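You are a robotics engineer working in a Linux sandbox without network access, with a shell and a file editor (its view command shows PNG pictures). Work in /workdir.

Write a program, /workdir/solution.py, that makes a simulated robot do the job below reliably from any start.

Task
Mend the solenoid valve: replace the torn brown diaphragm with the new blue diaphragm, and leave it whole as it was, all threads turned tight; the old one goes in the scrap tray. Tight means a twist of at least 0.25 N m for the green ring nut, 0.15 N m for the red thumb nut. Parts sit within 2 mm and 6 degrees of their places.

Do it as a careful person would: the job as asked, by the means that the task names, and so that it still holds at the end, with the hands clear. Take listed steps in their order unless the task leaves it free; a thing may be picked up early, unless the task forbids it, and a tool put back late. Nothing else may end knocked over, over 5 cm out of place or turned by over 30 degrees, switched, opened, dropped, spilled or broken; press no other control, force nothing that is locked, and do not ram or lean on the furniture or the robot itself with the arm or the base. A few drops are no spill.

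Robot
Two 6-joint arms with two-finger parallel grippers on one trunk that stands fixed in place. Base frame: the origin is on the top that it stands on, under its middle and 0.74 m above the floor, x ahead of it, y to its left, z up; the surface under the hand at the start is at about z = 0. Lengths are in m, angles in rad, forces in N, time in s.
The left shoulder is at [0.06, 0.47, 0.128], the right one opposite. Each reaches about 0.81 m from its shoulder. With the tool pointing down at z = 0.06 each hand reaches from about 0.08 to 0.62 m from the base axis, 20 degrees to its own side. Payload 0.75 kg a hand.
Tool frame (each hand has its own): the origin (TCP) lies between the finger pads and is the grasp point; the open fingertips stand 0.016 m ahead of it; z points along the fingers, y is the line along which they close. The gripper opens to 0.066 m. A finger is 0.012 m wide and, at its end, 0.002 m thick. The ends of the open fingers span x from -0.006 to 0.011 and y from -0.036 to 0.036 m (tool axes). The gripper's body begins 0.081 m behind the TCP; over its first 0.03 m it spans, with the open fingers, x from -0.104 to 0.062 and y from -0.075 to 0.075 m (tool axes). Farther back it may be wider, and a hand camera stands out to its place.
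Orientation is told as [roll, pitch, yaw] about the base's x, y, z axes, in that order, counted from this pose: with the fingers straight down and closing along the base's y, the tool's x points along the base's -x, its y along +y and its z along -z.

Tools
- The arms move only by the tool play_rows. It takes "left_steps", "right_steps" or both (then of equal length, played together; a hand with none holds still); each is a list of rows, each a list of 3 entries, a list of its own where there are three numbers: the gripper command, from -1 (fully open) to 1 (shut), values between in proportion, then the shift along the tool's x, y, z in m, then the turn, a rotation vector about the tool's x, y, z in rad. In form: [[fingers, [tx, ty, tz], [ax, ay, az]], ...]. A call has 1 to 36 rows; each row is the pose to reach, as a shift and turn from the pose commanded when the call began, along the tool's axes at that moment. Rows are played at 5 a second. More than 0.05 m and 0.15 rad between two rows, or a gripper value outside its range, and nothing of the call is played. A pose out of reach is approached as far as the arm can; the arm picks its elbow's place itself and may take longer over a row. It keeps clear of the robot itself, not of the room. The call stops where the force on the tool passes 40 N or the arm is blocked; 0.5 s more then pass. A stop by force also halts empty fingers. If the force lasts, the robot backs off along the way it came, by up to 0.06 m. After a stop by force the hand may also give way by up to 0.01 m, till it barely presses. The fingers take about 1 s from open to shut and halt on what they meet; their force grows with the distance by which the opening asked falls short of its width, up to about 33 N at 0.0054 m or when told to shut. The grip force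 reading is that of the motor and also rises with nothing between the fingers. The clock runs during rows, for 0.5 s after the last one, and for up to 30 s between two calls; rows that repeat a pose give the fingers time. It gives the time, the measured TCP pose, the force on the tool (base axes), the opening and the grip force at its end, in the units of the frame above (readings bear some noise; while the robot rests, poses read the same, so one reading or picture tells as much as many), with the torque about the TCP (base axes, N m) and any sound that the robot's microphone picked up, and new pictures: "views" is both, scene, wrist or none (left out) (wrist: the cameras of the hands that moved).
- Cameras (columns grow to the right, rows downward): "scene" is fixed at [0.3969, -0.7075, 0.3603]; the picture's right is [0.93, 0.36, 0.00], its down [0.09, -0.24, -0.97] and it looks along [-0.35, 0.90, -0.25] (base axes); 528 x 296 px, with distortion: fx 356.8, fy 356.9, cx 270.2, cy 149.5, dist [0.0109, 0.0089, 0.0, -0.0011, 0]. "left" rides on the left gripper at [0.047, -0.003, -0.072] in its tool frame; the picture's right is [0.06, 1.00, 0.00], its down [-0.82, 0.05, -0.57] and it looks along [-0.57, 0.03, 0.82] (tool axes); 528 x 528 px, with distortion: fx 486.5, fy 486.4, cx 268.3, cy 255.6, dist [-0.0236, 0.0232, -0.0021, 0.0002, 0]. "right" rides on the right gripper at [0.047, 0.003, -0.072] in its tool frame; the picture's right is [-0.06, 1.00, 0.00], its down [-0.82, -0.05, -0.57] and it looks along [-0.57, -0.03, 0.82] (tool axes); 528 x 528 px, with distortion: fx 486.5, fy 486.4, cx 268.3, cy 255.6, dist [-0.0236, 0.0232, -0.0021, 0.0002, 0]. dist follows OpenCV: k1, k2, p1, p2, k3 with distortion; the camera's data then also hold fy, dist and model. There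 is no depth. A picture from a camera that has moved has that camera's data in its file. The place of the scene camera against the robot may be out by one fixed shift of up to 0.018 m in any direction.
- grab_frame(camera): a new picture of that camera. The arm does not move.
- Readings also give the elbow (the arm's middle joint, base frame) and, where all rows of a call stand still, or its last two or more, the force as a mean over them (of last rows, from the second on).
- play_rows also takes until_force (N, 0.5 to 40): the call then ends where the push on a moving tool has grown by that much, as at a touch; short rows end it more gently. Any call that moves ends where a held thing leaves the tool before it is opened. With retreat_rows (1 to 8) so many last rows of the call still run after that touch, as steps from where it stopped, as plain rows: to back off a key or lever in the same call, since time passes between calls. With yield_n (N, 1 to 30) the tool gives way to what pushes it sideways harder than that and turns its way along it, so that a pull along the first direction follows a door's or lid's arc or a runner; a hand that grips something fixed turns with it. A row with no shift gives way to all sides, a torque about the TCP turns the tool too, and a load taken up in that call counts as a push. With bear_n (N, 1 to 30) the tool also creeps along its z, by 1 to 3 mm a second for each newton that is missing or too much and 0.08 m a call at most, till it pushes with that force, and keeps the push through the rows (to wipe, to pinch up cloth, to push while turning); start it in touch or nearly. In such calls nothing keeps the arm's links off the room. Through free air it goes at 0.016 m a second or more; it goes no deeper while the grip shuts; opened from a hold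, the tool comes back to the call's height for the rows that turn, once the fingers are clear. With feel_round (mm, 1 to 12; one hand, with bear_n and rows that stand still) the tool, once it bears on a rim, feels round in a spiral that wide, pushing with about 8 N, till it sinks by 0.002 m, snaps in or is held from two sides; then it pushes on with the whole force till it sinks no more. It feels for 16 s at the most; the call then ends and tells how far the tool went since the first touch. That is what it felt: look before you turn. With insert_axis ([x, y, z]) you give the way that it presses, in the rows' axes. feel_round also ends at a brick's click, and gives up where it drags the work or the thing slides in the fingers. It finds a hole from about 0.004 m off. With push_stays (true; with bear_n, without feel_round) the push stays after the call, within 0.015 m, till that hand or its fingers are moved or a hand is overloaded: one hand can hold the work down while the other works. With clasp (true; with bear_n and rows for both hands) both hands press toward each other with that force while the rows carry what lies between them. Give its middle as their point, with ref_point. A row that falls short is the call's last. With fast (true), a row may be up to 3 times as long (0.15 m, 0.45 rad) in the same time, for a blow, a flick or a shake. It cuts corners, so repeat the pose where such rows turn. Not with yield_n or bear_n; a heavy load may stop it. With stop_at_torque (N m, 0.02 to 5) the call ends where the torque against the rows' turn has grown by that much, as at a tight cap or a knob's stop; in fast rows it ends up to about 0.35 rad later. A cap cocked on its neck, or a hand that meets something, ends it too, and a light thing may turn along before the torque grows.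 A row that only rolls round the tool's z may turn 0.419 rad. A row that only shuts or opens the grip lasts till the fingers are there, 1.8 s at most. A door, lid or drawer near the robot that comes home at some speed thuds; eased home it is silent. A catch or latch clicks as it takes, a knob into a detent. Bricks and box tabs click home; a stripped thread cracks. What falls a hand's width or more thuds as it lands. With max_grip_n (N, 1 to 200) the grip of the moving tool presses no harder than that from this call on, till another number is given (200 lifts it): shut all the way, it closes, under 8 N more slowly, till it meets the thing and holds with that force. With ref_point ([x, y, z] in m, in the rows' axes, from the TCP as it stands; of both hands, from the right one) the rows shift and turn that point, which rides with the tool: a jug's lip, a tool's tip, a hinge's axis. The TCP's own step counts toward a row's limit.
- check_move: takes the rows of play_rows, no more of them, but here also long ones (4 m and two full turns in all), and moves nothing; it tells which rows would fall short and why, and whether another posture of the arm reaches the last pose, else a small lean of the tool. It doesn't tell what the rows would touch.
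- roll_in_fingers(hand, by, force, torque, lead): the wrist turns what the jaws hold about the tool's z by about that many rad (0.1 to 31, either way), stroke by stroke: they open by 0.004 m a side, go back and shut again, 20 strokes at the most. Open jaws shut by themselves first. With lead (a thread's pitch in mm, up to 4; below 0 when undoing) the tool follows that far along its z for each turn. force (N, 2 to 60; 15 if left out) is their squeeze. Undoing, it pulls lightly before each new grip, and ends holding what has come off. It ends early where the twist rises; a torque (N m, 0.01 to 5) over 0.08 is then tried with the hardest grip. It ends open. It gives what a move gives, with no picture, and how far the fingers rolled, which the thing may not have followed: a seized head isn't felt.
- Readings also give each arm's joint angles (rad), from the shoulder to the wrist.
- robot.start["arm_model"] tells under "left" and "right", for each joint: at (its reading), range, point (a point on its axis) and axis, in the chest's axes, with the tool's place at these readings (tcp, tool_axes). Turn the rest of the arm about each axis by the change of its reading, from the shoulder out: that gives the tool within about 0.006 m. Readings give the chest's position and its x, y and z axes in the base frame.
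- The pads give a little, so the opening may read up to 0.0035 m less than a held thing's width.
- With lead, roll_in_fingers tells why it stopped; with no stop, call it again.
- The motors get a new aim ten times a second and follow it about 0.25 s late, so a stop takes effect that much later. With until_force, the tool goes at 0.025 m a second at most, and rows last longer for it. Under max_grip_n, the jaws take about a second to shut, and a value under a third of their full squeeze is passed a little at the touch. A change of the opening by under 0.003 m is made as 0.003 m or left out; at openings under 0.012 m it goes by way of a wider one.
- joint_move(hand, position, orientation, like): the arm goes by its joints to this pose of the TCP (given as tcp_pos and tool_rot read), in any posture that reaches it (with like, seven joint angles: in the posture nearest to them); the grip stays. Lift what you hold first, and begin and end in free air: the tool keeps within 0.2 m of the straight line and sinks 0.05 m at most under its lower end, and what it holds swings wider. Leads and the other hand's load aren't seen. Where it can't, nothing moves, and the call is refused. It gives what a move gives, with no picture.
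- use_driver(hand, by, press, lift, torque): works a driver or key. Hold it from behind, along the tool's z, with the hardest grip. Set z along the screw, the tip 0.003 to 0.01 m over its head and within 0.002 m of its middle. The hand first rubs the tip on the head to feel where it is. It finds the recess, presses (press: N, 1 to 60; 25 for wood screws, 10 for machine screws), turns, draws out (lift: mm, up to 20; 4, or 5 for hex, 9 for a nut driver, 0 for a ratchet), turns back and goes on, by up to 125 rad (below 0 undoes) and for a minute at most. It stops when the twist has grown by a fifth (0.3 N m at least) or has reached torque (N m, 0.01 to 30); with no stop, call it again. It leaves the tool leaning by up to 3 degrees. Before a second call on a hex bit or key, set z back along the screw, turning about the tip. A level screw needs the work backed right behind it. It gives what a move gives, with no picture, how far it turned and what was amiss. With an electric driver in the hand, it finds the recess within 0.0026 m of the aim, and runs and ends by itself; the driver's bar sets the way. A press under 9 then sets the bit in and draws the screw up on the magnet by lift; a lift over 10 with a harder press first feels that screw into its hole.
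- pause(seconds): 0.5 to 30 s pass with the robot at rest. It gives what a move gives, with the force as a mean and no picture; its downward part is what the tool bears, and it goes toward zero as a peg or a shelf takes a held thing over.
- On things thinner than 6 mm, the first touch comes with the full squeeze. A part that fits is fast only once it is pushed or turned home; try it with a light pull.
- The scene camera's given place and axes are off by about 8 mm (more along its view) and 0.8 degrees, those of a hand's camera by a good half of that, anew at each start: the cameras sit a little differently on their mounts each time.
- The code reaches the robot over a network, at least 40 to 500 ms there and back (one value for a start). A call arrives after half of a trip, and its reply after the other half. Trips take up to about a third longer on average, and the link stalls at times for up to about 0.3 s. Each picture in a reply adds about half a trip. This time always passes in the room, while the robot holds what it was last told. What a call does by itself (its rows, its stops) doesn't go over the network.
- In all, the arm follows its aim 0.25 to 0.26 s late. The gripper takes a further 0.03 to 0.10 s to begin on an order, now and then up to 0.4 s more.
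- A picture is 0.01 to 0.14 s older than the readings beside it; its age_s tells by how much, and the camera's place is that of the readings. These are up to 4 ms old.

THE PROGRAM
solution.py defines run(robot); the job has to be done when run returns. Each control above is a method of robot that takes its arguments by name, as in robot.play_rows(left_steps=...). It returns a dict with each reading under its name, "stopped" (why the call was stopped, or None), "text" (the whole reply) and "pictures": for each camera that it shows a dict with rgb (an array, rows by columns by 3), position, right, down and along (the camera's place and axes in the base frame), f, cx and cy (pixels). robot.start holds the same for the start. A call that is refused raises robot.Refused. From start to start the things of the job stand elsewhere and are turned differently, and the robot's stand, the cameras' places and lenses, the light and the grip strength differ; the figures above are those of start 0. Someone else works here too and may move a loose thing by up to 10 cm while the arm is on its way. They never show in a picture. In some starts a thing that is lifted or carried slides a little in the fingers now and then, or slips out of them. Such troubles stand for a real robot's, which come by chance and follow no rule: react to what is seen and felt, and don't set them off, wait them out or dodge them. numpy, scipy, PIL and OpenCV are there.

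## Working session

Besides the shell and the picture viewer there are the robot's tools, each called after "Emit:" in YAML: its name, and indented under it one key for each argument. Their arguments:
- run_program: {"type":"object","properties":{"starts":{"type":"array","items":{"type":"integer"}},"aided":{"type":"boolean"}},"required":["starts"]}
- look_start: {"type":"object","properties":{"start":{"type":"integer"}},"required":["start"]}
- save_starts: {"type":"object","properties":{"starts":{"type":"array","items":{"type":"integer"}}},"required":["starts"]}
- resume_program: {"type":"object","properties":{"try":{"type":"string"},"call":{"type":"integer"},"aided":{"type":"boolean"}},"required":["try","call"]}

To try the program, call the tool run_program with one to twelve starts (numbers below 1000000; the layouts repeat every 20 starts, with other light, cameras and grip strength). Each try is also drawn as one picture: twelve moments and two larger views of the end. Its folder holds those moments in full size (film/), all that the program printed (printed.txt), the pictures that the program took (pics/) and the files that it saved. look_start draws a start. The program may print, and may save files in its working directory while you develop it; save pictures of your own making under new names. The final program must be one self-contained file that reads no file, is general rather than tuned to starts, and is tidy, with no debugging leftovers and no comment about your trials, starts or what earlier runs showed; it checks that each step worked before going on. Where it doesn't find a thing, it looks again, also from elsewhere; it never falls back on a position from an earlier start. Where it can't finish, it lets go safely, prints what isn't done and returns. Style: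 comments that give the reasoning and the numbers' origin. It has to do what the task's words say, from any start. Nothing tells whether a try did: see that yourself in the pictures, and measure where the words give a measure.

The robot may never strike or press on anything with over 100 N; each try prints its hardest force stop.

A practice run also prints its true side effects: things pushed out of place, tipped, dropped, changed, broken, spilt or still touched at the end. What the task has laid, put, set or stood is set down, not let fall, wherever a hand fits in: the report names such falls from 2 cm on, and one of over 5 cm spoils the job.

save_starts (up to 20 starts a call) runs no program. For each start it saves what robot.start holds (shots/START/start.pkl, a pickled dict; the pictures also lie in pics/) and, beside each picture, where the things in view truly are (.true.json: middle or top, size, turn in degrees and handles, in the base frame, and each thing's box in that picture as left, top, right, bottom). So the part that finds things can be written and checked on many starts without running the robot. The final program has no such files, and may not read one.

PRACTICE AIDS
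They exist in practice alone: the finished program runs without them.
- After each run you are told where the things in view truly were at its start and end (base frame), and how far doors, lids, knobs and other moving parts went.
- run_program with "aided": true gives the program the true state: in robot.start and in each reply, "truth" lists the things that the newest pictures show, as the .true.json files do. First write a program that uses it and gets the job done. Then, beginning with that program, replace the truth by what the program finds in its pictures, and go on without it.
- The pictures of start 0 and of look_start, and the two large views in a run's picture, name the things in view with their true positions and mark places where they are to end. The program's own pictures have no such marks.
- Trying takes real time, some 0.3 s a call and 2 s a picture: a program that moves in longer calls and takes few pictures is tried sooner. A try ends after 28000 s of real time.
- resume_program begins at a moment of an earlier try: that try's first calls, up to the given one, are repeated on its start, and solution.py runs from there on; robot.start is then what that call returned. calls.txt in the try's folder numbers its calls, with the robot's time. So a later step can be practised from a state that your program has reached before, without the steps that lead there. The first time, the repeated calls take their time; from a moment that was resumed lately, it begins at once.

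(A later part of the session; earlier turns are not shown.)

View /workdir/tmp/a.png

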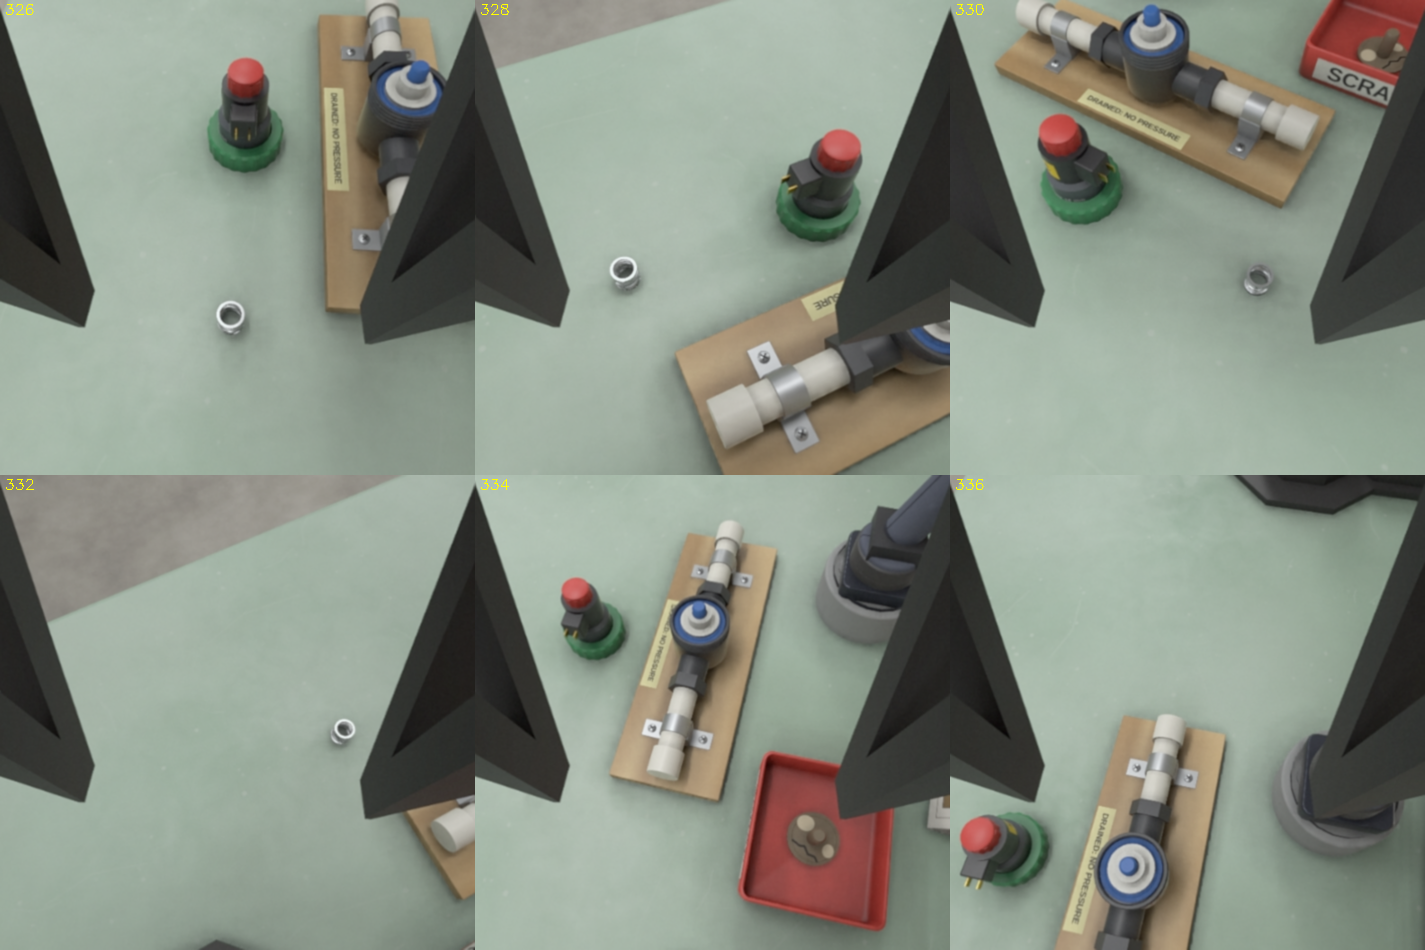

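```bash
cd /workdir && wc -l src/*.py && cat src/a_geom.py src/b_shape.py
```

```text
   89 src/a_geom.py
  123 src/b_shape.py
  148 src/c_fit.py
  110 src/c_search.py
  108 src/d_models.py
  130 src/e_arm.py
  153 src/f_hand.py
  163 src/g_world.py
  629 src/h_job.py
 1653 total
from itertools import product

import cv2
import numpy as np
from scipy.ndimage import binary_dilation, binary_erosion, binary_opening, gaussian_filter1d, maximum_filter1d
from scipy.spatial import ConvexHull
from scipy.spatial.transform import Rotation

# ----------------------------------------------------------------------------
# Poses. All lengths are in mm (metres appear only in calls to the robot), all
# angles in rad; a pose is a 4 x 4 matrix.
# ----------------------------------------------------------------------------

DEG = np.pi / 180
UP = np.array([0.0, 0.0, 1.0])


def pose(at=(0, 0, 0), turn=(0, 0, 0)):
    """A pose from a position and a rotation vector (or matrix)."""
    out = np.eye(4)
    out[:3, :3] = turn if np.ndim(turn) == 2 else cv2.Rodrigues(np.array(turn, float))[0]
    out[:3, 3] = at
    return out


def raised(height):
    return pose((0, 0, height))


def spun(angle):
    return pose(turn=(0, 0, angle))


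def pitched(angle):
    return pose(turn=(0, angle, 0))


def inverse(T):
    return np.linalg.inv(T)


def apply(T, points):
    return np.asarray(points, float) @ T[:3, :3].T + T[:3, 3]


def lowest(T, points):
    return apply(T, points)[:, 2].min()


def rotvec(R):
    return Rotation.from_matrix(R[:3, :3]).as_rotvec()


def to_vector(T):
    return np.r_[T[:3, 3], rotvec(T)]


def from_vector(v):
    return pose(v[:3], v[3:])


def blend(a, b, share):
    """The pose that lies this share of the straight way from `a` to `b`."""
    return pose(share * (b - a)[:3, 3]) @ a @ pose(turn=share * rotvec(inverse(a) @ b))


def unit(v):
    return v / (np.linalg.norm(v, axis=-1, keepdims=True) + 1e-12)


def wrap(angle):
    return (angle + np.pi) % (2 * np.pi) - np.pi


def heading(T):
    """The direction of a pose's x axis, seen from above."""
    return np.arctan2(T[1, 0], T[0, 0])


def apart(a, b):
    """The distance between two poses, seen from above."""
    return np.linalg.norm(a[:2, 3] - b[:2, 3])


def lean(T):
    """The angle between a pose's z axis and straight up."""
    return np.arccos(np.clip(T[2, 2], -1, 1))


# ----------------------------------------------------------------------------
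# Shapes: turned bodies and convex blocks, with a small ray caster. It tells
# which edges a camera can see, and which colours lie on their two sides.
# ----------------------------------------------------------------------------

# Typical RGB values in a hand camera whose colour cast has been taken out.
COLOURS = dict(table=(132, 150, 134), wood=(142, 117, 84), rim=(98, 82, 56), paper=(176, 172, 127),
               white=(185, 182, 172), steel=(125, 125, 124), black=(44, 43, 42), grey=(70, 75, 78),
               green=(42, 95, 56), red=(150, 48, 44), yellow=(175, 148, 35), blue=(42, 73, 138),
               brown=(95, 72, 52), finger=(36, 37, 35), wire=(135, 134, 134), matte=(105, 104, 104))
STUFF = {name: i for i, name in enumerate(COLOURS)}
PALETTE = np.array(list(COLOURS.values()), float)


class Shape:
    """A rigid thing. Its edges are kept as points with tangents, `gap` mm apart."""

    def __init__(self, gap=1.2):
        self.gap = gap
        self.lathes, self.blocks = [], []
        self.points, self.tangents = np.zeros((0, 3)), np.zeros((0, 3))

    def steps(self, length):
        n = int(length / self.gap + 1.37)
        return (np.arange(n) + 0.5) / n

    def edge(self, points, tangents):
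        self.points = np.vstack([self.points, points])
        self.tangents = np.vstack([self.tangents, np.broadcast_to(tangents, points.shape)])

    def line(self, a, b):
        a, b = np.array(a, float), np.array(b, float)
        self.edge(a + self.steps(np.linalg.norm(b - a))[:, None] * (b - a), unit(b - a))
        return self

    def lathe(self, stuff, profile, frame=np.eye(4), arc=np.pi, edges=True):
        """Adds a profile of (radius, height) turned about z, by `arc` to either side of x."""
        profile = np.array(profile, float)
        self.lathes.append((STUFF[stuff], np.c_[profile[:-1], profile[1:]], frame, arc, edges))
        for r, z in profile[profile[:, 0] > 0] if edges else ():
            a = (2 * self.steps(2 * arc * r) - 1) * arc
            ring = np.c_[r * np.cos(a), r * np.sin(a), np.full(len(a), z)]
            self.edge(apply(frame, ring), np.c_[-np.sin(a), np.cos(a), 0 * a] @ frame[:3, :3].T)
        for a in (-arc, arc) if arc < np.pi else ():
            self.line(*apply(frame, [(r * np.cos(a), r * np.sin(a), z) for r, z in profile[[0, -1]]]))
        return self

    def block(self, stuff, face, other_face, edges=True):
        """Adds the convex body between two polygons whose corners match."""
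        planes = np.unique(ConvexHull(np.vstack([face, other_face])).equations.round(6), axis=0)
        self.blocks.append((STUFF[stuff], planes))
        for i in range(len(face)) if edges else ():
            self.line(face[i - 1], face[i]).line(other_face[i - 1], other_face[i]).line(face[i], other_face[i])
        return self

    def box(self, stuff, xs, ys, zs, edges=True):
        corners = [(xs[0], ys[0]), (xs[1], ys[0]), (xs[1], ys[1]), (xs[0], ys[1])]
        return self.block(stuff, *[[(x, y, z) for x, y in corners] for z in zs], edges)

    def outline(self, eye):
        """All edge points, with the lines where the sight from `eye` grazes a turned face."""
        points, tangents = [self.points], [self.tangents]
        for _, cones, frame, arc, edges in self.lathes:
            x, y, z = apply(inverse(frame), eye)
            for r0, z0, r1, z1 in cones[abs(cones[:, 3] - cones[:, 1]) > 0.9] if edges else ():
                cosine = (r0 + (r1 - r0) * (z - z0) / (z1 - z0)) / (np.hypot(x, y) + 1e-9)
                for sign in (-1, 1) if abs(cosine) < 1 else ():
                    a = wrap(np.arctan2(y, x) + sign * np.arccos(cosine))
                    if abs(a) <= arc:
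                        p, q = apply(frame, [(r * np.cos(a), r * np.sin(a), h) for r, h in ((r0, z0), (r1, z1))])
                        points.append(p + self.steps(np.linalg.norm(q - p))[:, None] * (q - p))
                        tangents.append(np.broadcast_to(unit(q - p), points[-1].shape))
        return np.vstack(points), np.vstack(tangents)

    def hits(self, eye, rays):
        """For each piece: its stuff, and for each ray the multiple of it that first meets the piece."""
        for stuff, planes in self.blocks:
            slope = rays @ planes[:, :3].T + 1e-12
            t = -(planes[:, :3] @ eye + planes[:, 3]) / slope
            enter, leave = np.where(slope < 0, t, -np.inf).max(1), np.where(slope > 0, t, np.inf).min(1)
            yield stuff, np.where((enter < leave) & (enter > 0), enter, np.inf)
        for stuff, cones, frame, arc, _ in self.lathes:
            o, d = apply(inverse(frame), eye), rays @ inverse(frame)[:3, :3].T
            flat, cross = d[:, 0] ** 2 + d[:, 1] ** 2, d[:, :2] @ o[:2]
            near = o[:2] @ o[:2] - cross ** 2 / (flat + 1e-12) < cones[:, [0, 2]].max() ** 2
            d, flat, cross = d[near], flat[near, None], cross[near, None]
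            r0, z0, r1, z1 = cones.T
            level = abs(z1 - z0) < 0.05
            taper = (r1 - r0) / np.where(level, 1, z1 - z0)
            radius, growth = r0 + taper * (o[2] - z0), taper * d[:, 2:]
            a, b, c = flat - growth ** 2, cross - radius * growth, o[:2] @ o[:2] - radius ** 2
            with np.errstate(all="ignore"):
                root = np.sqrt(b * b - a * c)
                t = np.where(level, (z0 - o[2]) / d[:, 2:], np.stack([(-b - root) / a, (-b + root) / a]))
                x, y, z = (o[i] + t * d[:, i:i + 1] for i in range(3))
                r = np.hypot(x, y)
                along = np.where(level, (r - r0) / (r1 - r0), (z - z0) / (z1 - z0))
                good = (t > 0) & (along >= 0) & (along <= 1) & (x >= r * np.cos(arc))
            first = np.full(len(rays), np.inf)
            first[near] = np.where(good, t, np.inf).min((0, 2))
            yield stuff, first


def cast(scene, rays):
    """Depth and stuff along camera rays; `scene` lists (shape, pose in the camera's frame)."""
    depth, seen = np.full(len(rays), np.inf), np.full(len(rays), STUFF["table"])
    for shape, T in scene:
        for stuff, t in shape.hits(inverse(T)[:3, 3], rays @ T[:3, :3]):
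            seen[t < depth] = stuff
            depth = np.minimum(depth, t)
    return depth, seen


def joined(pieces):
    """One shape from several (shape, pose)."""
    whole = Shape()
    for shape, T in pieces:
        whole.lathes += [(stuff, cones, T @ frame, arc, edges) for stuff, cones, frame, arc, edges in shape.lathes]
        whole.blocks += [(stuff, planes @ inverse(T)) for stuff, planes in shape.blocks]
        whole.edge(apply(T, shape.points), shape.tangents @ T[:3, :3].T)
    return whole
```

```bash
cd /workdir && cat src/c_fit.py
```

```text
# ----------------------------------------------------------------------------
# Fitting shapes to the edges in a picture
# ----------------------------------------------------------------------------

def tone(rgb):
    """Log brightness and two log colour ratios. Colour counts more: shadows don't change it."""
    r, g, b = np.moveaxis(np.log(rgb + 10.0), -1, 0)
    return np.stack([(r + g + b) / 3, 1.6 * (r - g), 1.6 * ((r + g) / 2 - b)], -1)


class Picture:
    """A camera picture with the lens distortion taken out, and its colours scaled by `gains`."""

    def __init__(self, data, gains=1.0):
        self.focal = np.array([data["f"], data.get("fy", data["f"])])
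        self.centre = np.array([data["cx"], data["cy"]])
        lens = np.array([[self.focal[0], 0, self.centre[0]], [0, self.focal[1], self.centre[1]], [0, 0, 1]])
        rgb = np.ascontiguousarray(np.asarray(data["rgb"]) * gains, np.float32)
        self.size = np.array(rgb.shape[1::-1])
        maps = cv2.initUndistortRectifyMap(lens, np.array(data.get("dist", np.zeros(5)), float), None, lens,
                                           rgb.shape[1::-1], cv2.CV_32FC1)
        rgb = cv2.remap(rgb, *maps, cv2.INTER_LINEAR, borderMode=cv2.BORDER_REPLICATE)
        self.rgb = cv2.GaussianBlur(rgb, (0, 0), 0.7)
        self.usable = np.pad(np.ones(self.size[::-1] - 8, bool), 4)
        self.told_pose = pose(1000 * np.array(data["position"]), np.c_[data["right"], data["down"], data["along"]])

    def project(self, points):
        return points[..., :2] / np.maximum(points[..., 2:], 1.0) * self.focal + self.centre

    def rays(self, pixels):
        flat = (np.asarray(pixels) - self.centre) / self.focal
        return np.concatenate([flat, np.ones_like(flat[..., :1])], -1)

    def inside(self, pixels):
        x, y = np.moveaxis(np.clip(np.rint(pixels), 0, self.size - 1).astype(int), -1, 0)
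        return self.usable[y, x]

    def sample(self, pixels):
        """The colours at an array (rows, columns, 2) of pixel positions."""
        return cv2.remap(self.rgb, pixels.astype(np.float32), None, cv2.INTER_LINEAR,
                         borderMode=cv2.BORDER_REPLICATE)


class Edges:
    """A shape's visible edge points, and across each of them the colour steps that may be its image."""

    def __init__(self, picture, shape, T, others, reach):
        points, tangents = shape.outline(inverse(T)[:3, 3])
        seen = apply(T, points)
        pixels = picture.project(seen)
        # One point to a cell of 3 pixels: closer ones would only repeat the same pixels.
        keep = np.flatnonzero(picture.inside(pixels) & (seen[:, 2] > 15))
        scene = [(shape, T)] + others
        keep = keep[cast(scene, picture.rays(pixels[keep]))[0] > seen[keep, 2] - 0.4]
        keep = keep[np.unique((pixels[keep] // 3) @ [1, 1000], return_index=True)[1]]
        along = unit(picture.project(seen[keep] + 0.1 * tangents[keep] @ T[:3, :3].T) - pixels[keep])
        across = along[:, ::-1] * [1, -1]
        # An edge is of use where two stuffs meet, each at least 2.5 pixels wide.
        probes = pixels[keep] + np.array([-2.5, -0.6, 0.6, 2.5])[:, None, None] * across
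        stuff = cast(scene, picture.rays(probes.reshape(-1, 2)))[1].reshape(4, -1)
        table, wire, matte, white, wood = ((stuff[1:3] == STUFF[name]).any(0)[:, None]
                                           for name in ("table", "wire", "matte", "white", "wood"))
        # Where the brightness may step either way, mostly the colour counts: beside the spring's shiny ribs,
        # between the ground and what is grey or shaded white, and where the board's shadow may lie.
        scale = np.select([wire, (matte | white) & table, (matte | white | table) & wood],
                          [(0.08, 1.6, 1.6), (0.4, 1.6, 1.6), (0.25, 1, 1)], 1)
        step = scale * (tone(PALETTE[stuff[2]]) - tone(PALETTE[stuff[1]]))
        use = (stuff[0] == stuff[1]) & (stuff[2] == stuff[3]) & (np.linalg.norm(step, axis=1) > 0.25)
        self.index, self.across, self.stuff = keep[use], across[use], stuff[1:3, use]
        self.pixels, self.points, self.count = pixels[self.index], points[self.index], int(use.sum())
        # How far each point's image moves across its edge, for a small motion in the shape's own frame.
        x = seen[self.index]
        pull = self.across * picture.focal / x[:, 2:]
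        pull = np.c_[pull, -(pull * x[:, :2]).sum(1) / x[:, 2]] @ T[:3, :3]
        self.jacobian = np.c_[pull, np.cross(self.points, pull)]
        self.offset = self.weight = np.zeros((0, 2 * reach + 1))
        if self.count:
            self.scan(picture, along[use], step[use], scale[use, None], reach)

    def scan(self, picture, along, step, scale, reach):
        span = np.arange(-reach - 3, reach + 4)
        line = self.pixels[:, None] + span[:, None] * self.across[:, None]
        rgb = sum(picture.sample(line + side * along[:, None]) for side in (-1.2, 0, 1.2)) / 3
        tones = scale * tone(rgb)
        profile = np.where(scale[..., 2:] > 1, tones, rgb)
        slope = np.linalg.norm(profile[:, 3:-1] - profile[:, 1:-3], axis=2)
        before, here, after = slope[:, :-2], slope[:, 1:-1], slope[:, 2:]
        peak = (here > before) & (here >= after) & picture.inside(line[:, 3:-3])
        self.offset = span[3:-3] + np.where(peak, (after - before) / (2 * (2 * here - before - after) + 1e-6), 0)
        found = (tones[:, 5:-1] + tones[:, 6:] - tones[:, :-6] - tones[:, 1:-5]) / 2
        agree = (found * unit(step)[:, None]).sum(2)
        strength = np.clip(agree / (0.4 * np.linalg.norm(step, axis=1)[:, None]), 0, 1)
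        self.weight = peak * strength ** 2 * (agree / (np.linalg.norm(found, axis=2) + 1e-6)) ** 2


class Fit:
    """A fitted pose; `score` is the share of its `count` edge points that lie on a matching step."""

    def __init__(self, T, information, score, count):
        self.pose, self.information, self.score, self.count = T, information, score, count

    def good(self, score=0.5, count=25):
        return self.score >= score and self.count >= count


def fit_shape(shape, guess, spread, views, reaches, start=None):
    """Moves a shape from `guess` until its edges lie on those in the pictures.

    `spread` tells how far off the guess may be, in the shape's own frame: six standard deviations, or a
    covariance. Each view is (picture, camera pose, [(other shape, pose), ...]). There is one round for
    each of `reaches`, the pixels searched to either side of an edge. The first begins at `start`, if given.
    """
    spread = np.asarray(spread, float)
    root = np.diag(spread + 1e-7) if spread.ndim == 1 else np.linalg.cholesky(spread + 1e-12 * np.eye(6))
    random = np.random.default_rng(0)
    state = np.zeros(6) if start is None else np.linalg.solve(root, to_vector(inverse(guess) @ start))
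    for reach in reaches:
        T = guess @ from_vector(root @ state)
        found = [Edges(picture, shape, inverse(camera) @ T, [(s, inverse(camera) @ P) for s, P in others], reach)
                 for picture, camera, others in views]
        jacobian, offset, weight = (np.vstack([getattr(e, name) for e in found])
                                    for name in ("jacobian", "offset", "weight"))
        if len(weight) < 8:
            return Fit(T, np.zeros((6, 6)), 0.0, len(weight))
        J, move = jacobian @ root, np.zeros(6)
        # A wide search holds many false steps, so the pose that suits the most points is first sought by trial.
        rows = np.arange(len(J))[::len(J) // 200 + 1, None]
        for width, blur in ((1.0, reach / 5), (0.4, reach / 8), (0.15, reach / 12)) if reach > 6 else ():
            merit = gaussian_filter1d(maximum_filter1d(weight, int(blur) * 2 + 1), blur, mode="constant")
            merit = np.pad(merit, ((0, 0), (1, 1)))
            trials = move[:, None] + width * random.normal(size=(6, 1500)) * (np.arange(1500) > 0)
            places = np.clip(np.rint(J[rows[:, 0]] @ trials).astype(int) + reach + 1, 0, 2 * reach + 2)
            total = merit[rows, places].mean(0) - 0.002 * ((state[:, None] + trials) ** 2).sum(0)
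            move = trials[:, total.argmax()]
        for blur in np.geomspace(max(2.0, reach / 6), 0.8, 8):
            miss = offset - (J @ move)[:, None]
            share = weight * np.exp(-0.5 * (miss / blur) ** 2)
            share /= share.sum(1, keepdims=True) + 0.15
            # Neighbouring points err alike (blur, shading), so each counts as if it were good to 1.5 pixels.
            trust = share.sum(1) / 1.5 ** 2
            move = move + np.linalg.solve(J.T @ (J * trust[:, None]) + np.eye(6),
                                          J.T @ (share * miss).sum(1) / 1.5 ** 2 - state - move)
        state = np.linalg.solve(root, to_vector(inverse(guess) @ T @ from_vector(root @ move)))
    matched = ((weight > 0.25) & (abs(offset - (J @ move)[:, None]) < 1.6)).any(1)
    return Fit(guess @ from_vector(root @ state), jacobian.T @ (jacobian * trust[:, None]),
               float(matched.mean()), len(matched))
```

```bash
cd /workdir && cat src/c_search.py src/d_models.py
```

```text
# ----------------------------------------------------------------------------
# Finding a thing anywhere in a picture
# ----------------------------------------------------------------------------

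def likeness(tones, stuff):
    """How well tones suit a stuff, from 0 to 1. Shade changes the brightness much, and strong colours a little."""
    ideal = tone(PALETTE[stuff])
    leeway = 0.08 + 0.3 * np.linalg.norm(ideal[..., 1:], axis=-1) * (stuff != STUFF["table"])
    off = tones - ideal
    return np.exp(-0.5 * ((off[..., 0] / 0.5) ** 2 + (off[..., 1] ** 2 + off[..., 2] ** 2) / leeway ** 2))


class Canvas:
    """Every third pixel of a view, with the depth and the stuff that the known things would show there."""

    def __init__(self, view):
        self.view = view
        picture, self.camera, others = view
        self.tones = tone(cv2.blur(picture.rgb, (3, 3))[1::3, 1::3])
        self.rays = picture.rays(np.stack(np.meshgrid(*(np.arange(1, n, 3) for n in picture.size)), -1))
        found = cast([(shape, inverse(self.camera) @ T) for shape, T in others], self.rays.reshape(-1, 3))
        self.depth, self.stuff = (values.reshape(self.rays.shape[:2]) for values in found)
        self.explained = likeness(self.tones, self.stuff)

    def ignore(self, stuff):
        """Lets all of one colour count as something known that stands in front."""
        picture = self.view[0]
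        mask = binary_dilation(likeness(tone(picture.rgb), stuff) > 0.3, np.ones((5, 5)))
        picture.usable &= ~mask
        self.depth[mask[1::3, 1::3]], self.explained[mask[1::3, 1::3]] = 0, 1

    def ground(self, rays, height=0.0):
        """Where rays meet a level plane."""
        rays = rays @ self.camera[:3, :3].T
        return self.camera[:3, 3] + rays * (height - self.camera[2, 3]) / np.minimum(rays[..., 2:], -0.01)

    def gain(self, shape, T):
        """How much better the picture is explained with a shape in it: the sum and the mean over its pixels."""
        T = inverse(self.camera) @ T
        points = apply(T, shape.points)
        points = points / np.maximum(points[:, 2:], 1.0)
        near = ((self.rays >= points.min(0) - 0.02) & (self.rays <= points.max(0) + 0.02)).all(-1)
        depth, stuff = cast([(shape, T)], self.rays[near])
        covered = depth < self.depth[near]
        gain = (likeness(self.tones[near], stuff) - self.explained[near])[covered]
        # A real thing has the table or known things around it; the leaflet's pictures of the parts have not.
        if len(gain) < 10 or covered.all() or self.explained[near][~covered].mean() < 0.3:
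            return 0.0, 0.0
        return gain.sum(), gain.mean()

    def search(self, thing, floor=lambda point: 0.0, turns=(np.eye(4),), sway=0.03):
        """The best fit of a thing at rest, or None.

        `floor(point)` is the height it would lie on. It is turned about the upright from one of `turns`,
        give or take `sway`.
        """
        unexplained = (likeness(self.tones, thing.colour) > self.explained + 0.3) & (self.stuff != STUFF["finger"])
        rays = [self.rays[patch].mean(0) for patch in patches(unexplained)[:6]]
        best, merit = None, 0.0
        for turn in turns:
            turn = turn @ raised(-thing.heart)
            low = lowest(turn, thing.shape.points)
            hearts = [self.ground(ray, floor(self.ground(ray, -low)) - low) for ray in rays]
            poses = [pose(heart, (0, 0, yaw * DEG)) @ turn for heart in hearts for yaw in range(0, 360, 15)]
            guesses = [(*self.gain(thing.shape, T), T) for T in poses]
            for _, _, T in sorted((g for g in guesses if g[1] > 0.05), key=lambda g: -g[0] * g[1])[:3]:
                fit = fit_shape(thing.shape, T, level_spread(T, 3 + thing.radius / 15, 4, sway, 0.12), [self.view],
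                                (30, 12, 4))
                total, mean = self.gain(thing.shape, fit.pose)
                if fit.good(0.6, 30) and mean > 0.3 and fit.score * total > merit:
                    best, merit = fit, fit.score * total
        return best

    def lying_spring(self, floor):
        """A spring on its side has no outline to fit. It is a lone, compact patch of stripes across its axis."""
        picture = self.view[0]
        down, right = np.gradient(tone(picture.rgb)[..., 0])
        stripes = (right + 1j * down) ** 2
        rough = cv2.blur(abs(stripes), (7, 7))[1::3, 1::3] > 0.07 ** 2
        ground = np.isin(self.stuff, [STUFF["table"], STUFF["wood"], STUFF["rim"]])
        for patch in patches(binary_opening(rough & binary_erosion(ground, np.ones((3, 3))), np.ones((5, 5)))):
            ray, grain = self.rays[patch].mean(0), stripes[1::3, 1::3][patch]
            height = floor(self.ground(ray, 9)) + 8.7
            middle = self.ground(ray, height)
            # An even patch is 3.5 standard deviations wide; the spring measures 17.5 by 19 mm.
            sides = 3.5 * np.sqrt(np.linalg.eigvalsh(np.cov(self.rays[patch].T[:2])))
            sides *= apply(inverse(self.camera), middle)[2]
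            around = binary_dilation(patch, np.ones((9, 9))) & ~patch
            if (12 < sides[0] and sides[1] < 30 and abs(grain).mean() > 0.11 ** 2
                    and abs(grain.mean()) > 0.3 * abs(grain).mean() and self.explained[around].mean() > 0.5):
                angle = np.angle(grain.mean()) / 2
                x, y, _ = self.ground(ray + 0.01 * np.array([np.cos(angle), np.sin(angle), 0]), height) - middle
                return pose(middle, (0, 0, np.arctan2(y, x))) @ pitched(np.pi / 2) @ raised(-9.5)
        return None


def patches(mask):
    """The connected patches of a mask, the largest first, without specks."""
    mask = cv2.blur(mask.astype(np.float32), (3, 3)) > 0.5
    labels = cv2.connectedComponents(mask.astype(np.uint8))[1]
    sizes = np.bincount(labels[mask])
    return [labels == i for i in np.argsort(-sizes) if sizes[i] >= 10]


def level_spread(T, across, up, tilt, yaw):
    """The covariance, in a pose's own frame, of errors that are given in the base frame."""
    turn = np.kron(np.eye(2), T[:3, :3])
    return turn.T @ np.diag(np.square([across, across, up, tilt, tilt, yaw])) @ turn


# ----------------------------------------------------------------------------
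# The things of the job. Their sizes are measured by triangulation in hand
# camera pictures. The valve's frame stands on the table under the valve's
# axis, with x along the pipe to the side of the coil's plug.
# ----------------------------------------------------------------------------

def make_bench():
    """The board with the pipe and the valve's body: all that never moves."""
    shape = Shape(2.0)
    # The board's foot blends into its own shadow, so only its upper edges are used.
    shape.box("rim", (-139.6, 139.6), (-49.6, 49.6), (0, 11.9), edges=False)
    shape.box("wood", (-139.6, 139.6), (-49.6, 49.6), (11.9, 12))
    shape.box("paper", (-50, 50), (-47.9, -31.9), (12.1, 12.2))
    for side in (-1, 1):
        pipe = pose((0, 0, 32.1), (0, side * np.pi / 2, 0))
        union = [[(side * x, 16.9 * np.cos(a), 32.1 + 16.9 * np.sin(a)) for a in np.arange(6) * np.pi / 3]
                 for x in (44, 55.9)]
        clamp = (side * 82.1, side * 97.8)
        shape.lathe("black", [(12.9, 20), (12.9, 44)], pipe)
        shape.block("black", *union)
        shape.lathe("white", [(10.7, 55.9), (10.7, 112), (13.45, 112), (13.45, 133.7), (0, 133.7)], pipe)
        shape.box("steel", clamp, (-31.7, 31.7), (12, 13.6))
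        shape.box("steel", clamp, (-12.5, 12.5), (12, 32), edges=False)
        shape.lathe("steel", [(0, 82.1), (12, 82.1), (12, 97.8), (0, 97.8)], pipe, edges=False)
    shape.lathe("black", [(20, 12), (24.3, 17)], edges=False)
    return shape.lathe("black", [(24.3, 17), (24.3, 52.8), (26.2, 52.8), (26.2, 64), (23, 64), (23, 58), (0, 58)])


def make_fingers(width):
    """Both fingers in the tool's frame: wedges that meet only at their tips."""
    shape = Shape(0.7)
    for side in (-1, 1):
        tip, root, knuckle = ([(x, side * (width / 2 + y), z) for x, y, z in corners] for corners in (
            [(-1.85, -0.15, 14.65), (8, 0, 15), (8, 1.55, 15), (-1.85, 1.55, 14.65)],
            [(-29.55, 7.6, -61), (18.15, 5.2, -37), (18.15, 24.8, -37), (-29.55, 30, -61)],
            [(-30, 8, -75), (26, 7, -48), (26, 30, -48), (-30, 30, -75)]))
        shape.block("finger", tip, root, edges=False).block("finger", root, knuckle, edges=False)
        shape.line(tip[0], root[0]).line(tip[2], root[2]).line(tip[0], tip[1]).line(tip[1], tip[2])
    return shape


class Thing:
    """Something to look for. Its frame stands on its axis, at its foot.

    It is told by the `colour` that lies about the height `heart`. `place` is its pose in the valve's frame,
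    or None while it is in a hand or not found.
    """

    def __init__(self, name, shape, colour, heart):
        self.name, self.shape, self.colour, self.heart = name, shape, STUFF[colour], heart
        self.radius, self.height = np.hypot(*shape.points.T[:2]).max(), shape.points[:, 2].max()
        self.place, self.fallen = None, []


class Part(Thing):
    """A part of the valve. Its foot sits at the height `seat`, and first meets what guides it there at `entry`.

    It is gripped with the TCP `hold` above its foot, and the opening then reads `width`. After a fall it
    may lie at one of the (tilt, roll) in `fallen`; from the tilt `rights` it drops back on its foot.
    """

    def __init__(self, *looks, seat, entry, width, hold, fallen=(), rights=0):
        super().__init__(*looks)
        self.seat, self.entry, self.width, self.hold, self.rights = seat, entry, width, hold, rights * DEG
        self.fallen = [pitched(tilt * DEG) @ spun(roll * DEG) for tilt, roll in fallen]


def make_ring():
    shape = Shape().lathe("green", [(26, 0), (29.6, 0), (29.6, 16), (28.1, 17.5), (20.1, 17.5), (20.1, 14)])
    return Part("green ring nut", shape, "green", 12, seat=56, entry=65, width=59.5, hold=19)


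def make_head():
    """Bonnet, coil and thumb nut, which stay screwed together."""
    shape = Shape().lathe("grey", [(22, 0), (22, 3), (26, 3), (26, 9), (20, 9), (20, 31.5), (16.7, 36), (0, 36)])
    shape.lathe("black", [(16.43, 36), (16.43, 62.5), (5, 62.5)]).box("black", (12, 28.6), (-8.7, 8.7), (40.7, 58.5))
    shape.lathe("yellow", [(16.6, 40.7), (16.6, 56.9)], spun(np.pi), arc=1.75)
    shape.lathe("red", [(12.27, 62.5), (12.27, 71.5), (11.7, 74.7), (0, 75.5)])
    return Part("valve head", shape, "red", 70, seat=61, entry=69, width=30.5, hold=59,
                fallen=[(110, roll) for roll in range(60, 301, 60)], rights=8)


def make_spring():
    shape = Shape(0.6).lathe("wire", [(8.8, 19.1), (8.6, 0.4), (7, 1.5), (7.1, 19.1)])
    shape.lathe("matte", [(7.1, 19.15), (8.8, 19.15)], edges=False)
    return Part("spring", shape, "wire", 9.5, seat=74.2, entry=84, width=16.3, hold=20, rights=3)


def make_plate():
    shape = Shape(0.6).lathe("white", [(6.65, 0), (17, 0), (17, 2.2), (10.7, 2.2), (10.7, 12.4), (6.65, 12.4)])
    shape.lathe("matte", [(6.65, 12.4), (6.65, 0)], edges=False)
    return Part("white backing plate", shape, "white", 1.5, seat=61, entry=84, width=19.2, hold=22,
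                fallen=[(122, 0), (180, 0)], rights=62)


def make_diaphragm(name, colour):
    shape = Shape(0.7).lathe(colour, [(0, 0), (22.1, 0), (22.1, 2.7), (6, 2.7), (6, 23.3), (4.5, 25.6), (0, 25.6)])
    return Part(name, shape, colour, 1.5, seat=58, entry=64, width=9, hold=23,
                fallen=[(128, 0)], rights=42)


def make_tray():
    shape = Shape(2.0).box("red", (-60, 60), (-55, 55), (0, 4))
    for side in (-1, 1):
        shape.box("red", (side * 57, side * 60), (-55, 55), (4, 35)).box("red", (-60, 60), (side * 52, side * 55), (4, 35))
    return Thing("scrap tray", shape, "red", 18)
```

```bash
cd /workdir && cat src/e_arm.py src/f_hand.py
```

```text
# ----------------------------------------------------------------------------
# The arms
# ----------------------------------------------------------------------------

# Link sizes, from robot.start["arm_model"].
UPPER_ARM = np.array([59.55, 0.0, 300.0])
FOREARM = 300.0
HAND = 199.7
DOWN = np.diag([-1.0, 1.0, -1.0, 1.0])  # the tool's axes at roll = pitch = yaw = 0
FULL_OPENING = 66.0


def downward(point, yaw):
    return pose(point, (0, 0, yaw)) @ DOWN


class Arm:
    """One arm as its motors know it: readings, commands and the friction between the two."""

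    def __init__(self, robot, side):
        self.robot, self.side = robot, side
        model = robot.start["arm_model"][side]
        self.sense = np.sign(model["axis"][0][2])
        self.shoulder = 1000 * (np.array(model["point"][1]) + [0, 0, robot.start["chest position"][2]])
        self.limits = np.delete(model["range"], 2, axis=0) + [0.02, -0.02]
        # The wrist is kept bent and on one side, as it would flip over in going through straight.
        self.limits[3], self.limits[4, 0] = (-2.2, 2.2), 0.1
        # With the elbow folded any farther, the wrist would meet the shoulder.
        self.limits[2, 1] = 2.75
        self.grip = -1.0
        self.read(robot.start)
        self.aim, self.slack, self.command = self.joints, np.zeros(6), self.reading

    def frames(self, q):
        """The frames of shoulder, elbow, wrist (before and after its pitch) and tool."""
        shoulder = pose(self.shoulder) @ spun(self.sense * q[0]) @ pitched(q[1])
        elbow = shoulder @ pose(UPPER_ARM, (0, q[2], 0))
        wrist = elbow @ pose((0, 0, FOREARM), (0, 0, self.sense * q[3]))
        return shoulder, elbow, wrist, wrist @ pitched(q[4]) @ pose((0, 0, HAND), (0, 0, self.sense * q[5]))

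    def forward(self, q):
        return self.frames(q)[-1]

    def backward(self, T):
        """The elbow-up joint angles for a tool pose."""
        wrist = T[:3, 3] - HAND * T[:3, 2] - self.shoulder
        upper, crook = np.linalg.norm(UPPER_ARM), np.arctan2(UPPER_ARM[0], UPPER_ARM[2])
        bend = np.arccos(np.clip((wrist @ wrist - upper ** 2 - FOREARM ** 2) / (2 * upper * FOREARM), -1, 1))
        waist = np.arctan2(wrist[1], wrist[0])
        slope = (np.arctan2(np.hypot(*wrist[:2]), wrist[2])
                 - np.arctan2(FOREARM * np.sin(bend), upper + FOREARM * np.cos(bend)))
        rest = inverse(spun(waist) @ pitched(slope + bend)) @ T
        roll, pitch = np.arctan2(rest[1, 2], rest[0, 2]), np.arccos(np.clip(rest[2, 2], -1, 1))
        twist = np.arctan2(rest[2, 1], -rest[2, 0])
        return np.array([self.sense * waist, slope - crook, bend + crook, self.sense * roll, pitch,
                         self.sense * twist])

    def levers(self, q):
        """The lever (in m) on which the hand's weight acts at each joint."""
        shoulder, elbow, wrist, tool = self.frames(q)
        weight = apply(tool, (0, 0, -HAND / 2))
        joints = ((shoulder, 1, 1), (elbow, 1, 1), (wrist, 2, self.sense), (wrist, 1, 1))
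        return np.r_[0, [sign * F[:3, axis] @ np.cross(UP, weight - F[:3, 3]) for F, axis, sign in joints], 0] / 1000

    def command_for(self, q):
        """The command that brings the readings to `q`.

        A joint sags under the hand's weight, and sticks until its command leads it by some mrad (both from
        stepping each joint to and fro). `slack` tells on which side of that band each joint stands.
        """
        lever = self.levers(q)[1]
        sag, band = np.array([[0, 2 + 44 * lever, 6, -1, -0.5, 0], [2.2, 44 * lever - 2, 8, 2.2, 4, 3]]) / 1000
        return self.forward(q - sag + band * self.slack)

    def read(self, reply):
        self.reply = reply
        turn = Rotation.from_euler("xyz", reply[self.side + "_tool_rot"]).as_matrix()
        self.reading = pose(1000 * np.array(reply[self.side + "_tcp_pos"]), turn) @ DOWN
        self.joints = self.backward(self.reading)
        self.width = 1000 * reply[self.side + "_width"]
        return reply

    def call(self, control, **arguments):
        """Returns why the call was stopped, cut short or refused, if it was."""
        try:
            reply = self.read(getattr(self.robot, control)(**arguments))
        except self.robot.Refused as refusal:
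            return f"refused: {refusal}"
        return reply["stopped"] or ("a pose was out of reach" if "out of reach" in reply["text"] else None)

    def jump(self, q):
        """Goes by the joints. This is the only call that names an absolute pose."""
        self.aim, self.slack = q, np.clip((q - self.joints) / 0.03, -1, 1)
        self.command = T = self.command_for(q)
        if self.call("joint_move", hand=self.side, position=(T[:3, 3] / 1000).tolist(),
                     orientation=Rotation.from_matrix((T @ DOWN)[:3, :3]).as_euler("xyz").tolist(),
                     like=np.insert(q, 2, 0.0).tolist()):
            self.aim, self.command = self.joints, self.reading

    def play(self, commands, **options):
        """Plays commanded poses; returns why they were stopped, if they were."""
        for first in range(0, len(commands), 36):
            steps = [to_vector(inverse(self.command) @ T) for T in commands[first:first + 36]]
            rows = [[self.grip, (step[:3] / 1000).tolist(), step[3:].tolist()] for step in steps]
            stopped = self.call("play_rows", **{self.side + "_steps": rows}, **options)
            self.command = commands[first + len(rows) - 1]
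            if stopped:
                # Rows count from the commanded pose, and a stop leaves that some mm off the reading.
                self.jump(self.joints)
                return stopped
        return None

    def follow(self, path, **options):
        """Takes the readings along a path of joint angles; an extra first row takes up the slack."""
        path = np.clip(path, *self.limits.T)
        turns = np.diff(np.vstack([self.aim, path]), axis=0)
        commands = []
        for q, turn in zip([self.aim, *path], [turns[0], 0, *turns[1:]]):
            self.slack = np.clip(self.slack + turn / 0.0012, -1, 1)
            commands.append(self.command_for(q))
        self.aim = path[-1]
        return self.play(commands, **options)

    def roll(self, angle, pace=0.4, **options):
        """Turns the last joint alone, by `pace` rad a row. A positive angle does a thread up."""
        rows = int(np.ceil(abs(angle) / pace))
        self.aim = self.aim + self.sense * angle * np.eye(6)[5]
        return self.play([self.command @ spun(angle * (i + 1) / rows) for i in range(rows)], **options)


# ----------------------------------------------------------------------------
# Where the hands truly are
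# ----------------------------------------------------------------------------

class Trouble(Exception):
    """A step did not work."""


class Shot(Picture):
    """A hand camera's picture. It keeps the joint angles, so that it gains from later calibration."""

    def __init__(self, hand):
        super().__init__(hand.arm.robot.grab_frame(camera=hand.side)["pictures"][hand.side], hand.gains)
        self.hand, self.joints, self.fingers = hand, hand.arm.joints, make_fingers(hand.arm.width)

    def tool(self):
        return self.hand.pose_at(self.joints, self.hand.errors)

    def view(self, others=()):
        return self, self.hand.camera_at(self.joints, self.hand.errors), [(self.fingers, self.tool()), *others]


class Hand:
    """An arm with its camera, as it truly stands. `errors` is its share of the calibration's state."""

    # Joint offsets (up to 3 degrees); joint sag per m of lever; what these two leave unexplained at the
    # tool (about 1 mm and 0.2 degrees, changing slowly with the posture); and the camera's shift and turn.
    SPREAD = np.r_[[0.03] * 6, 0.02, 0.06, 0.03, 0.06, [0.8] * 3, [0.004] * 3, [0.3] * 3, [0.006] * 3]
    USUAL = np.r_[[0] * 6, 0, 0.03, 0, -0.08, [0] * 12]

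    def __init__(self, robot, side, errors):
        self.side, self.errors, self.arm = side, errors, Arm(robot, side)
        self.facing = -np.sign(self.arm.shoulder[1]) * np.pi / 2
        self.gains, self.last_look = 1.0, self.arm.reading
        self.held, self.in_hand = None, None
        # The fingers are in every picture, and show how the camera really sits on its mount.
        picture = Picture(robot.start["pictures"][side])
        mount = inverse(self.arm.reading) @ picture.told_pose
        fit = fit_shape(make_fingers(self.arm.width), np.eye(4), [4, 3, 5, 0.004, 0.004, 0.004],
                        [(picture, mount, [])], (70, 30, 12, 4))
        self.mount = inverse(fit.pose) @ mount

    def bend(self, q, errors):
        return errors[:6] + np.r_[0, errors[6:10], 0] * self.arm.levers(q)

    def pose_at(self, q, errors):
        T = self.arm.forward(q + self.bend(q, errors))
        return pose(T[:3, 3]) @ from_vector(errors[10:16]) @ pose(turn=T[:3, :3])

    def camera_at(self, q, errors):
        return self.pose_at(q, errors) @ from_vector(errors[16:]) @ self.mount

    def pose(self):
        return self.pose_at(self.arm.joints, self.errors)

    def aim(self):
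        return self.pose_at(self.arm.aim, self.errors)

    def hang(self):
        """How far the fingertips, or what they hold, stand out beyond the TCP."""
        return max(16, apply(self.in_hand, self.held.shape.points)[:, 2].max()) if self.held else 16

    def askew(self):
        """Whether the held part leans too much to be set upright by leaning the hand."""
        return lean(DOWN @ self.in_hand) > 25 * DEG

    def joints_for(self, T):
        q = self.arm.backward(pose(T[:3, 3] - self.errors[10:13], -self.errors[13:16]) @ pose(turn=T[:3, :3]))
        return q - self.bend(q - self.bend(q, self.errors), self.errors)

    def reserve(self, T):
        """By how many mm the arm could stretch beyond a pose; a joint near its limit counts 200 mm a rad."""
        q = self.joints_for(T)
        stretch = np.linalg.norm(apply(T, (0, 0, -HAND)) - self.arm.shoulder)
        play = np.minimum(q - self.arm.limits[:, 0], self.arm.limits[:, 1] - q).min()
        return min(np.linalg.norm(UPPER_ARM) + FOREARM - stretch, 200 * play)

    def viewing(self, point, distance, yaw, elevation):
        """The tool pose from which the camera looks at a point. Fingers down, it looks 55 degrees down."""
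        T = spun(yaw) @ pitched(elevation - 55 * DEG) @ DOWN
        return pose(point - apply(T @ self.mount, (0, 0, distance))) @ T

    def overlook(self, out, swing, elevation):
        """A pose above everything on the table, with the camera `out` from the shoulder, swung inward."""
        yaw = np.sign(self.facing) * swing * DEG
        point = np.r_[self.arm.shoulder[:2] + out * np.array([np.cos(yaw), np.sin(yaw)]), 390]
        return self.viewing(point, 0, yaw, elevation * DEG)

    def check(self, stopped):
        """Raises Trouble if a move was stopped or the held part is gone."""
        if self.held and self.arm.width < 1.5:
            part, self.held = self.held, None
            raise Trouble(f"the {part.name} slipped out of the fingers")
        if stopped:
            raise Trouble(stopped)

    def move(self, *goals, speed=150.0):
        """Goes straight from goal to goal at `speed` mm/s, easing in and out."""
        stops = [self.aim(), *goals]
        legs = [to_vector(inverse(a) @ b) for a, b in zip(stops, goals)]
        # Rows last 0.2 s; a turn of 0.12 rad counts as much as a row's way.
        ends = np.cumsum([0] + [max(np.linalg.norm(leg[:3]) / (0.2 * speed), np.linalg.norm(leg[3:]) / 0.12, 1e-3)
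                                for leg in legs])
        rows = int(np.ceil(ends[-1])) + (2 if speed > 30 else 0)
        pace = np.clip(np.minimum(np.arange(rows) + 1.5, rows - np.arange(rows) - 0.4) / 2.5, min(30 / speed, 1), 1)
        path = []
        for at in np.cumsum(pace) / pace.sum() * ends[-1]:
            i = min(np.searchsorted(ends, at) - 1, len(legs) - 1)
            path.append(self.joints_for(blend(stops[i], goals[i], (at - ends[i]) / (ends[i + 1] - ends[i]))))
        self.check(self.arm.follow(path, fast=True))

    def shift(self, by, speed=20.0):
        self.move(pose(by) @ self.aim(), speed=speed)

    def miss(self, goal):
        return self.pose()[:3, 3] - goal[:3, 3]

    def settle(self, goal, within=0.8):
        """Comes down on `goal` in stages, each of which takes out part of the miss before it.

        Joints that keep turning one way have no slack, so this mostly ends within a mm; if not, it starts anew.
        """
        for attempt in range(3):
            if self.aim()[2, 3] < goal[2, 3] + 29 or apart(self.aim(), goal) > 2:
                self.move(raised(30) @ goal, speed=60.0)
            bias = np.zeros(3)
            for height, speed, gain in ((16, 50.0, 0.8), (8, 25.0, 0.6), (4, 25.0, 0.6), (0, 25.0, 0)):
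                self.move(pose(bias + height * UP) @ goal, speed=speed)
                miss = self.miss(raised(height) @ goal)
                if miss[2] > 6 + height / 3:
                    raise Trouble("something is in the way")
                bias -= gain * miss
            if max(np.hypot(*miss[:2]), abs(miss[2]) / 2) < within * (1 + attempt / 2):
                return
        if abs(miss).max() > 3:
            raise Trouble("the hand did not get to its place")

    def centre(self, goal):
        """Nudges the hand toward `goal`, where there is no room to settle from above."""
        for _ in range(5):
            miss = self.miss(goal)
            if np.hypot(*miss[:2]) < 0.8 and abs(miss[2]) < 1.5:
                break
            if abs(miss).max() > 9:
                raise Trouble("something is in the way")
            self.shift(-0.7 * np.clip(miss, -4, 4))

    def open_to(self, width, force=200):
        """Sets the opening, and the most that the grip may press; 200 N stands for no limit."""
        self.arm.grip = float(np.clip(1 - 2 * width / FULL_OPENING, -1, 1))
        self.arm.play([self.arm.command] * (2 if force == 200 else 6), max_grip_n=force)
```

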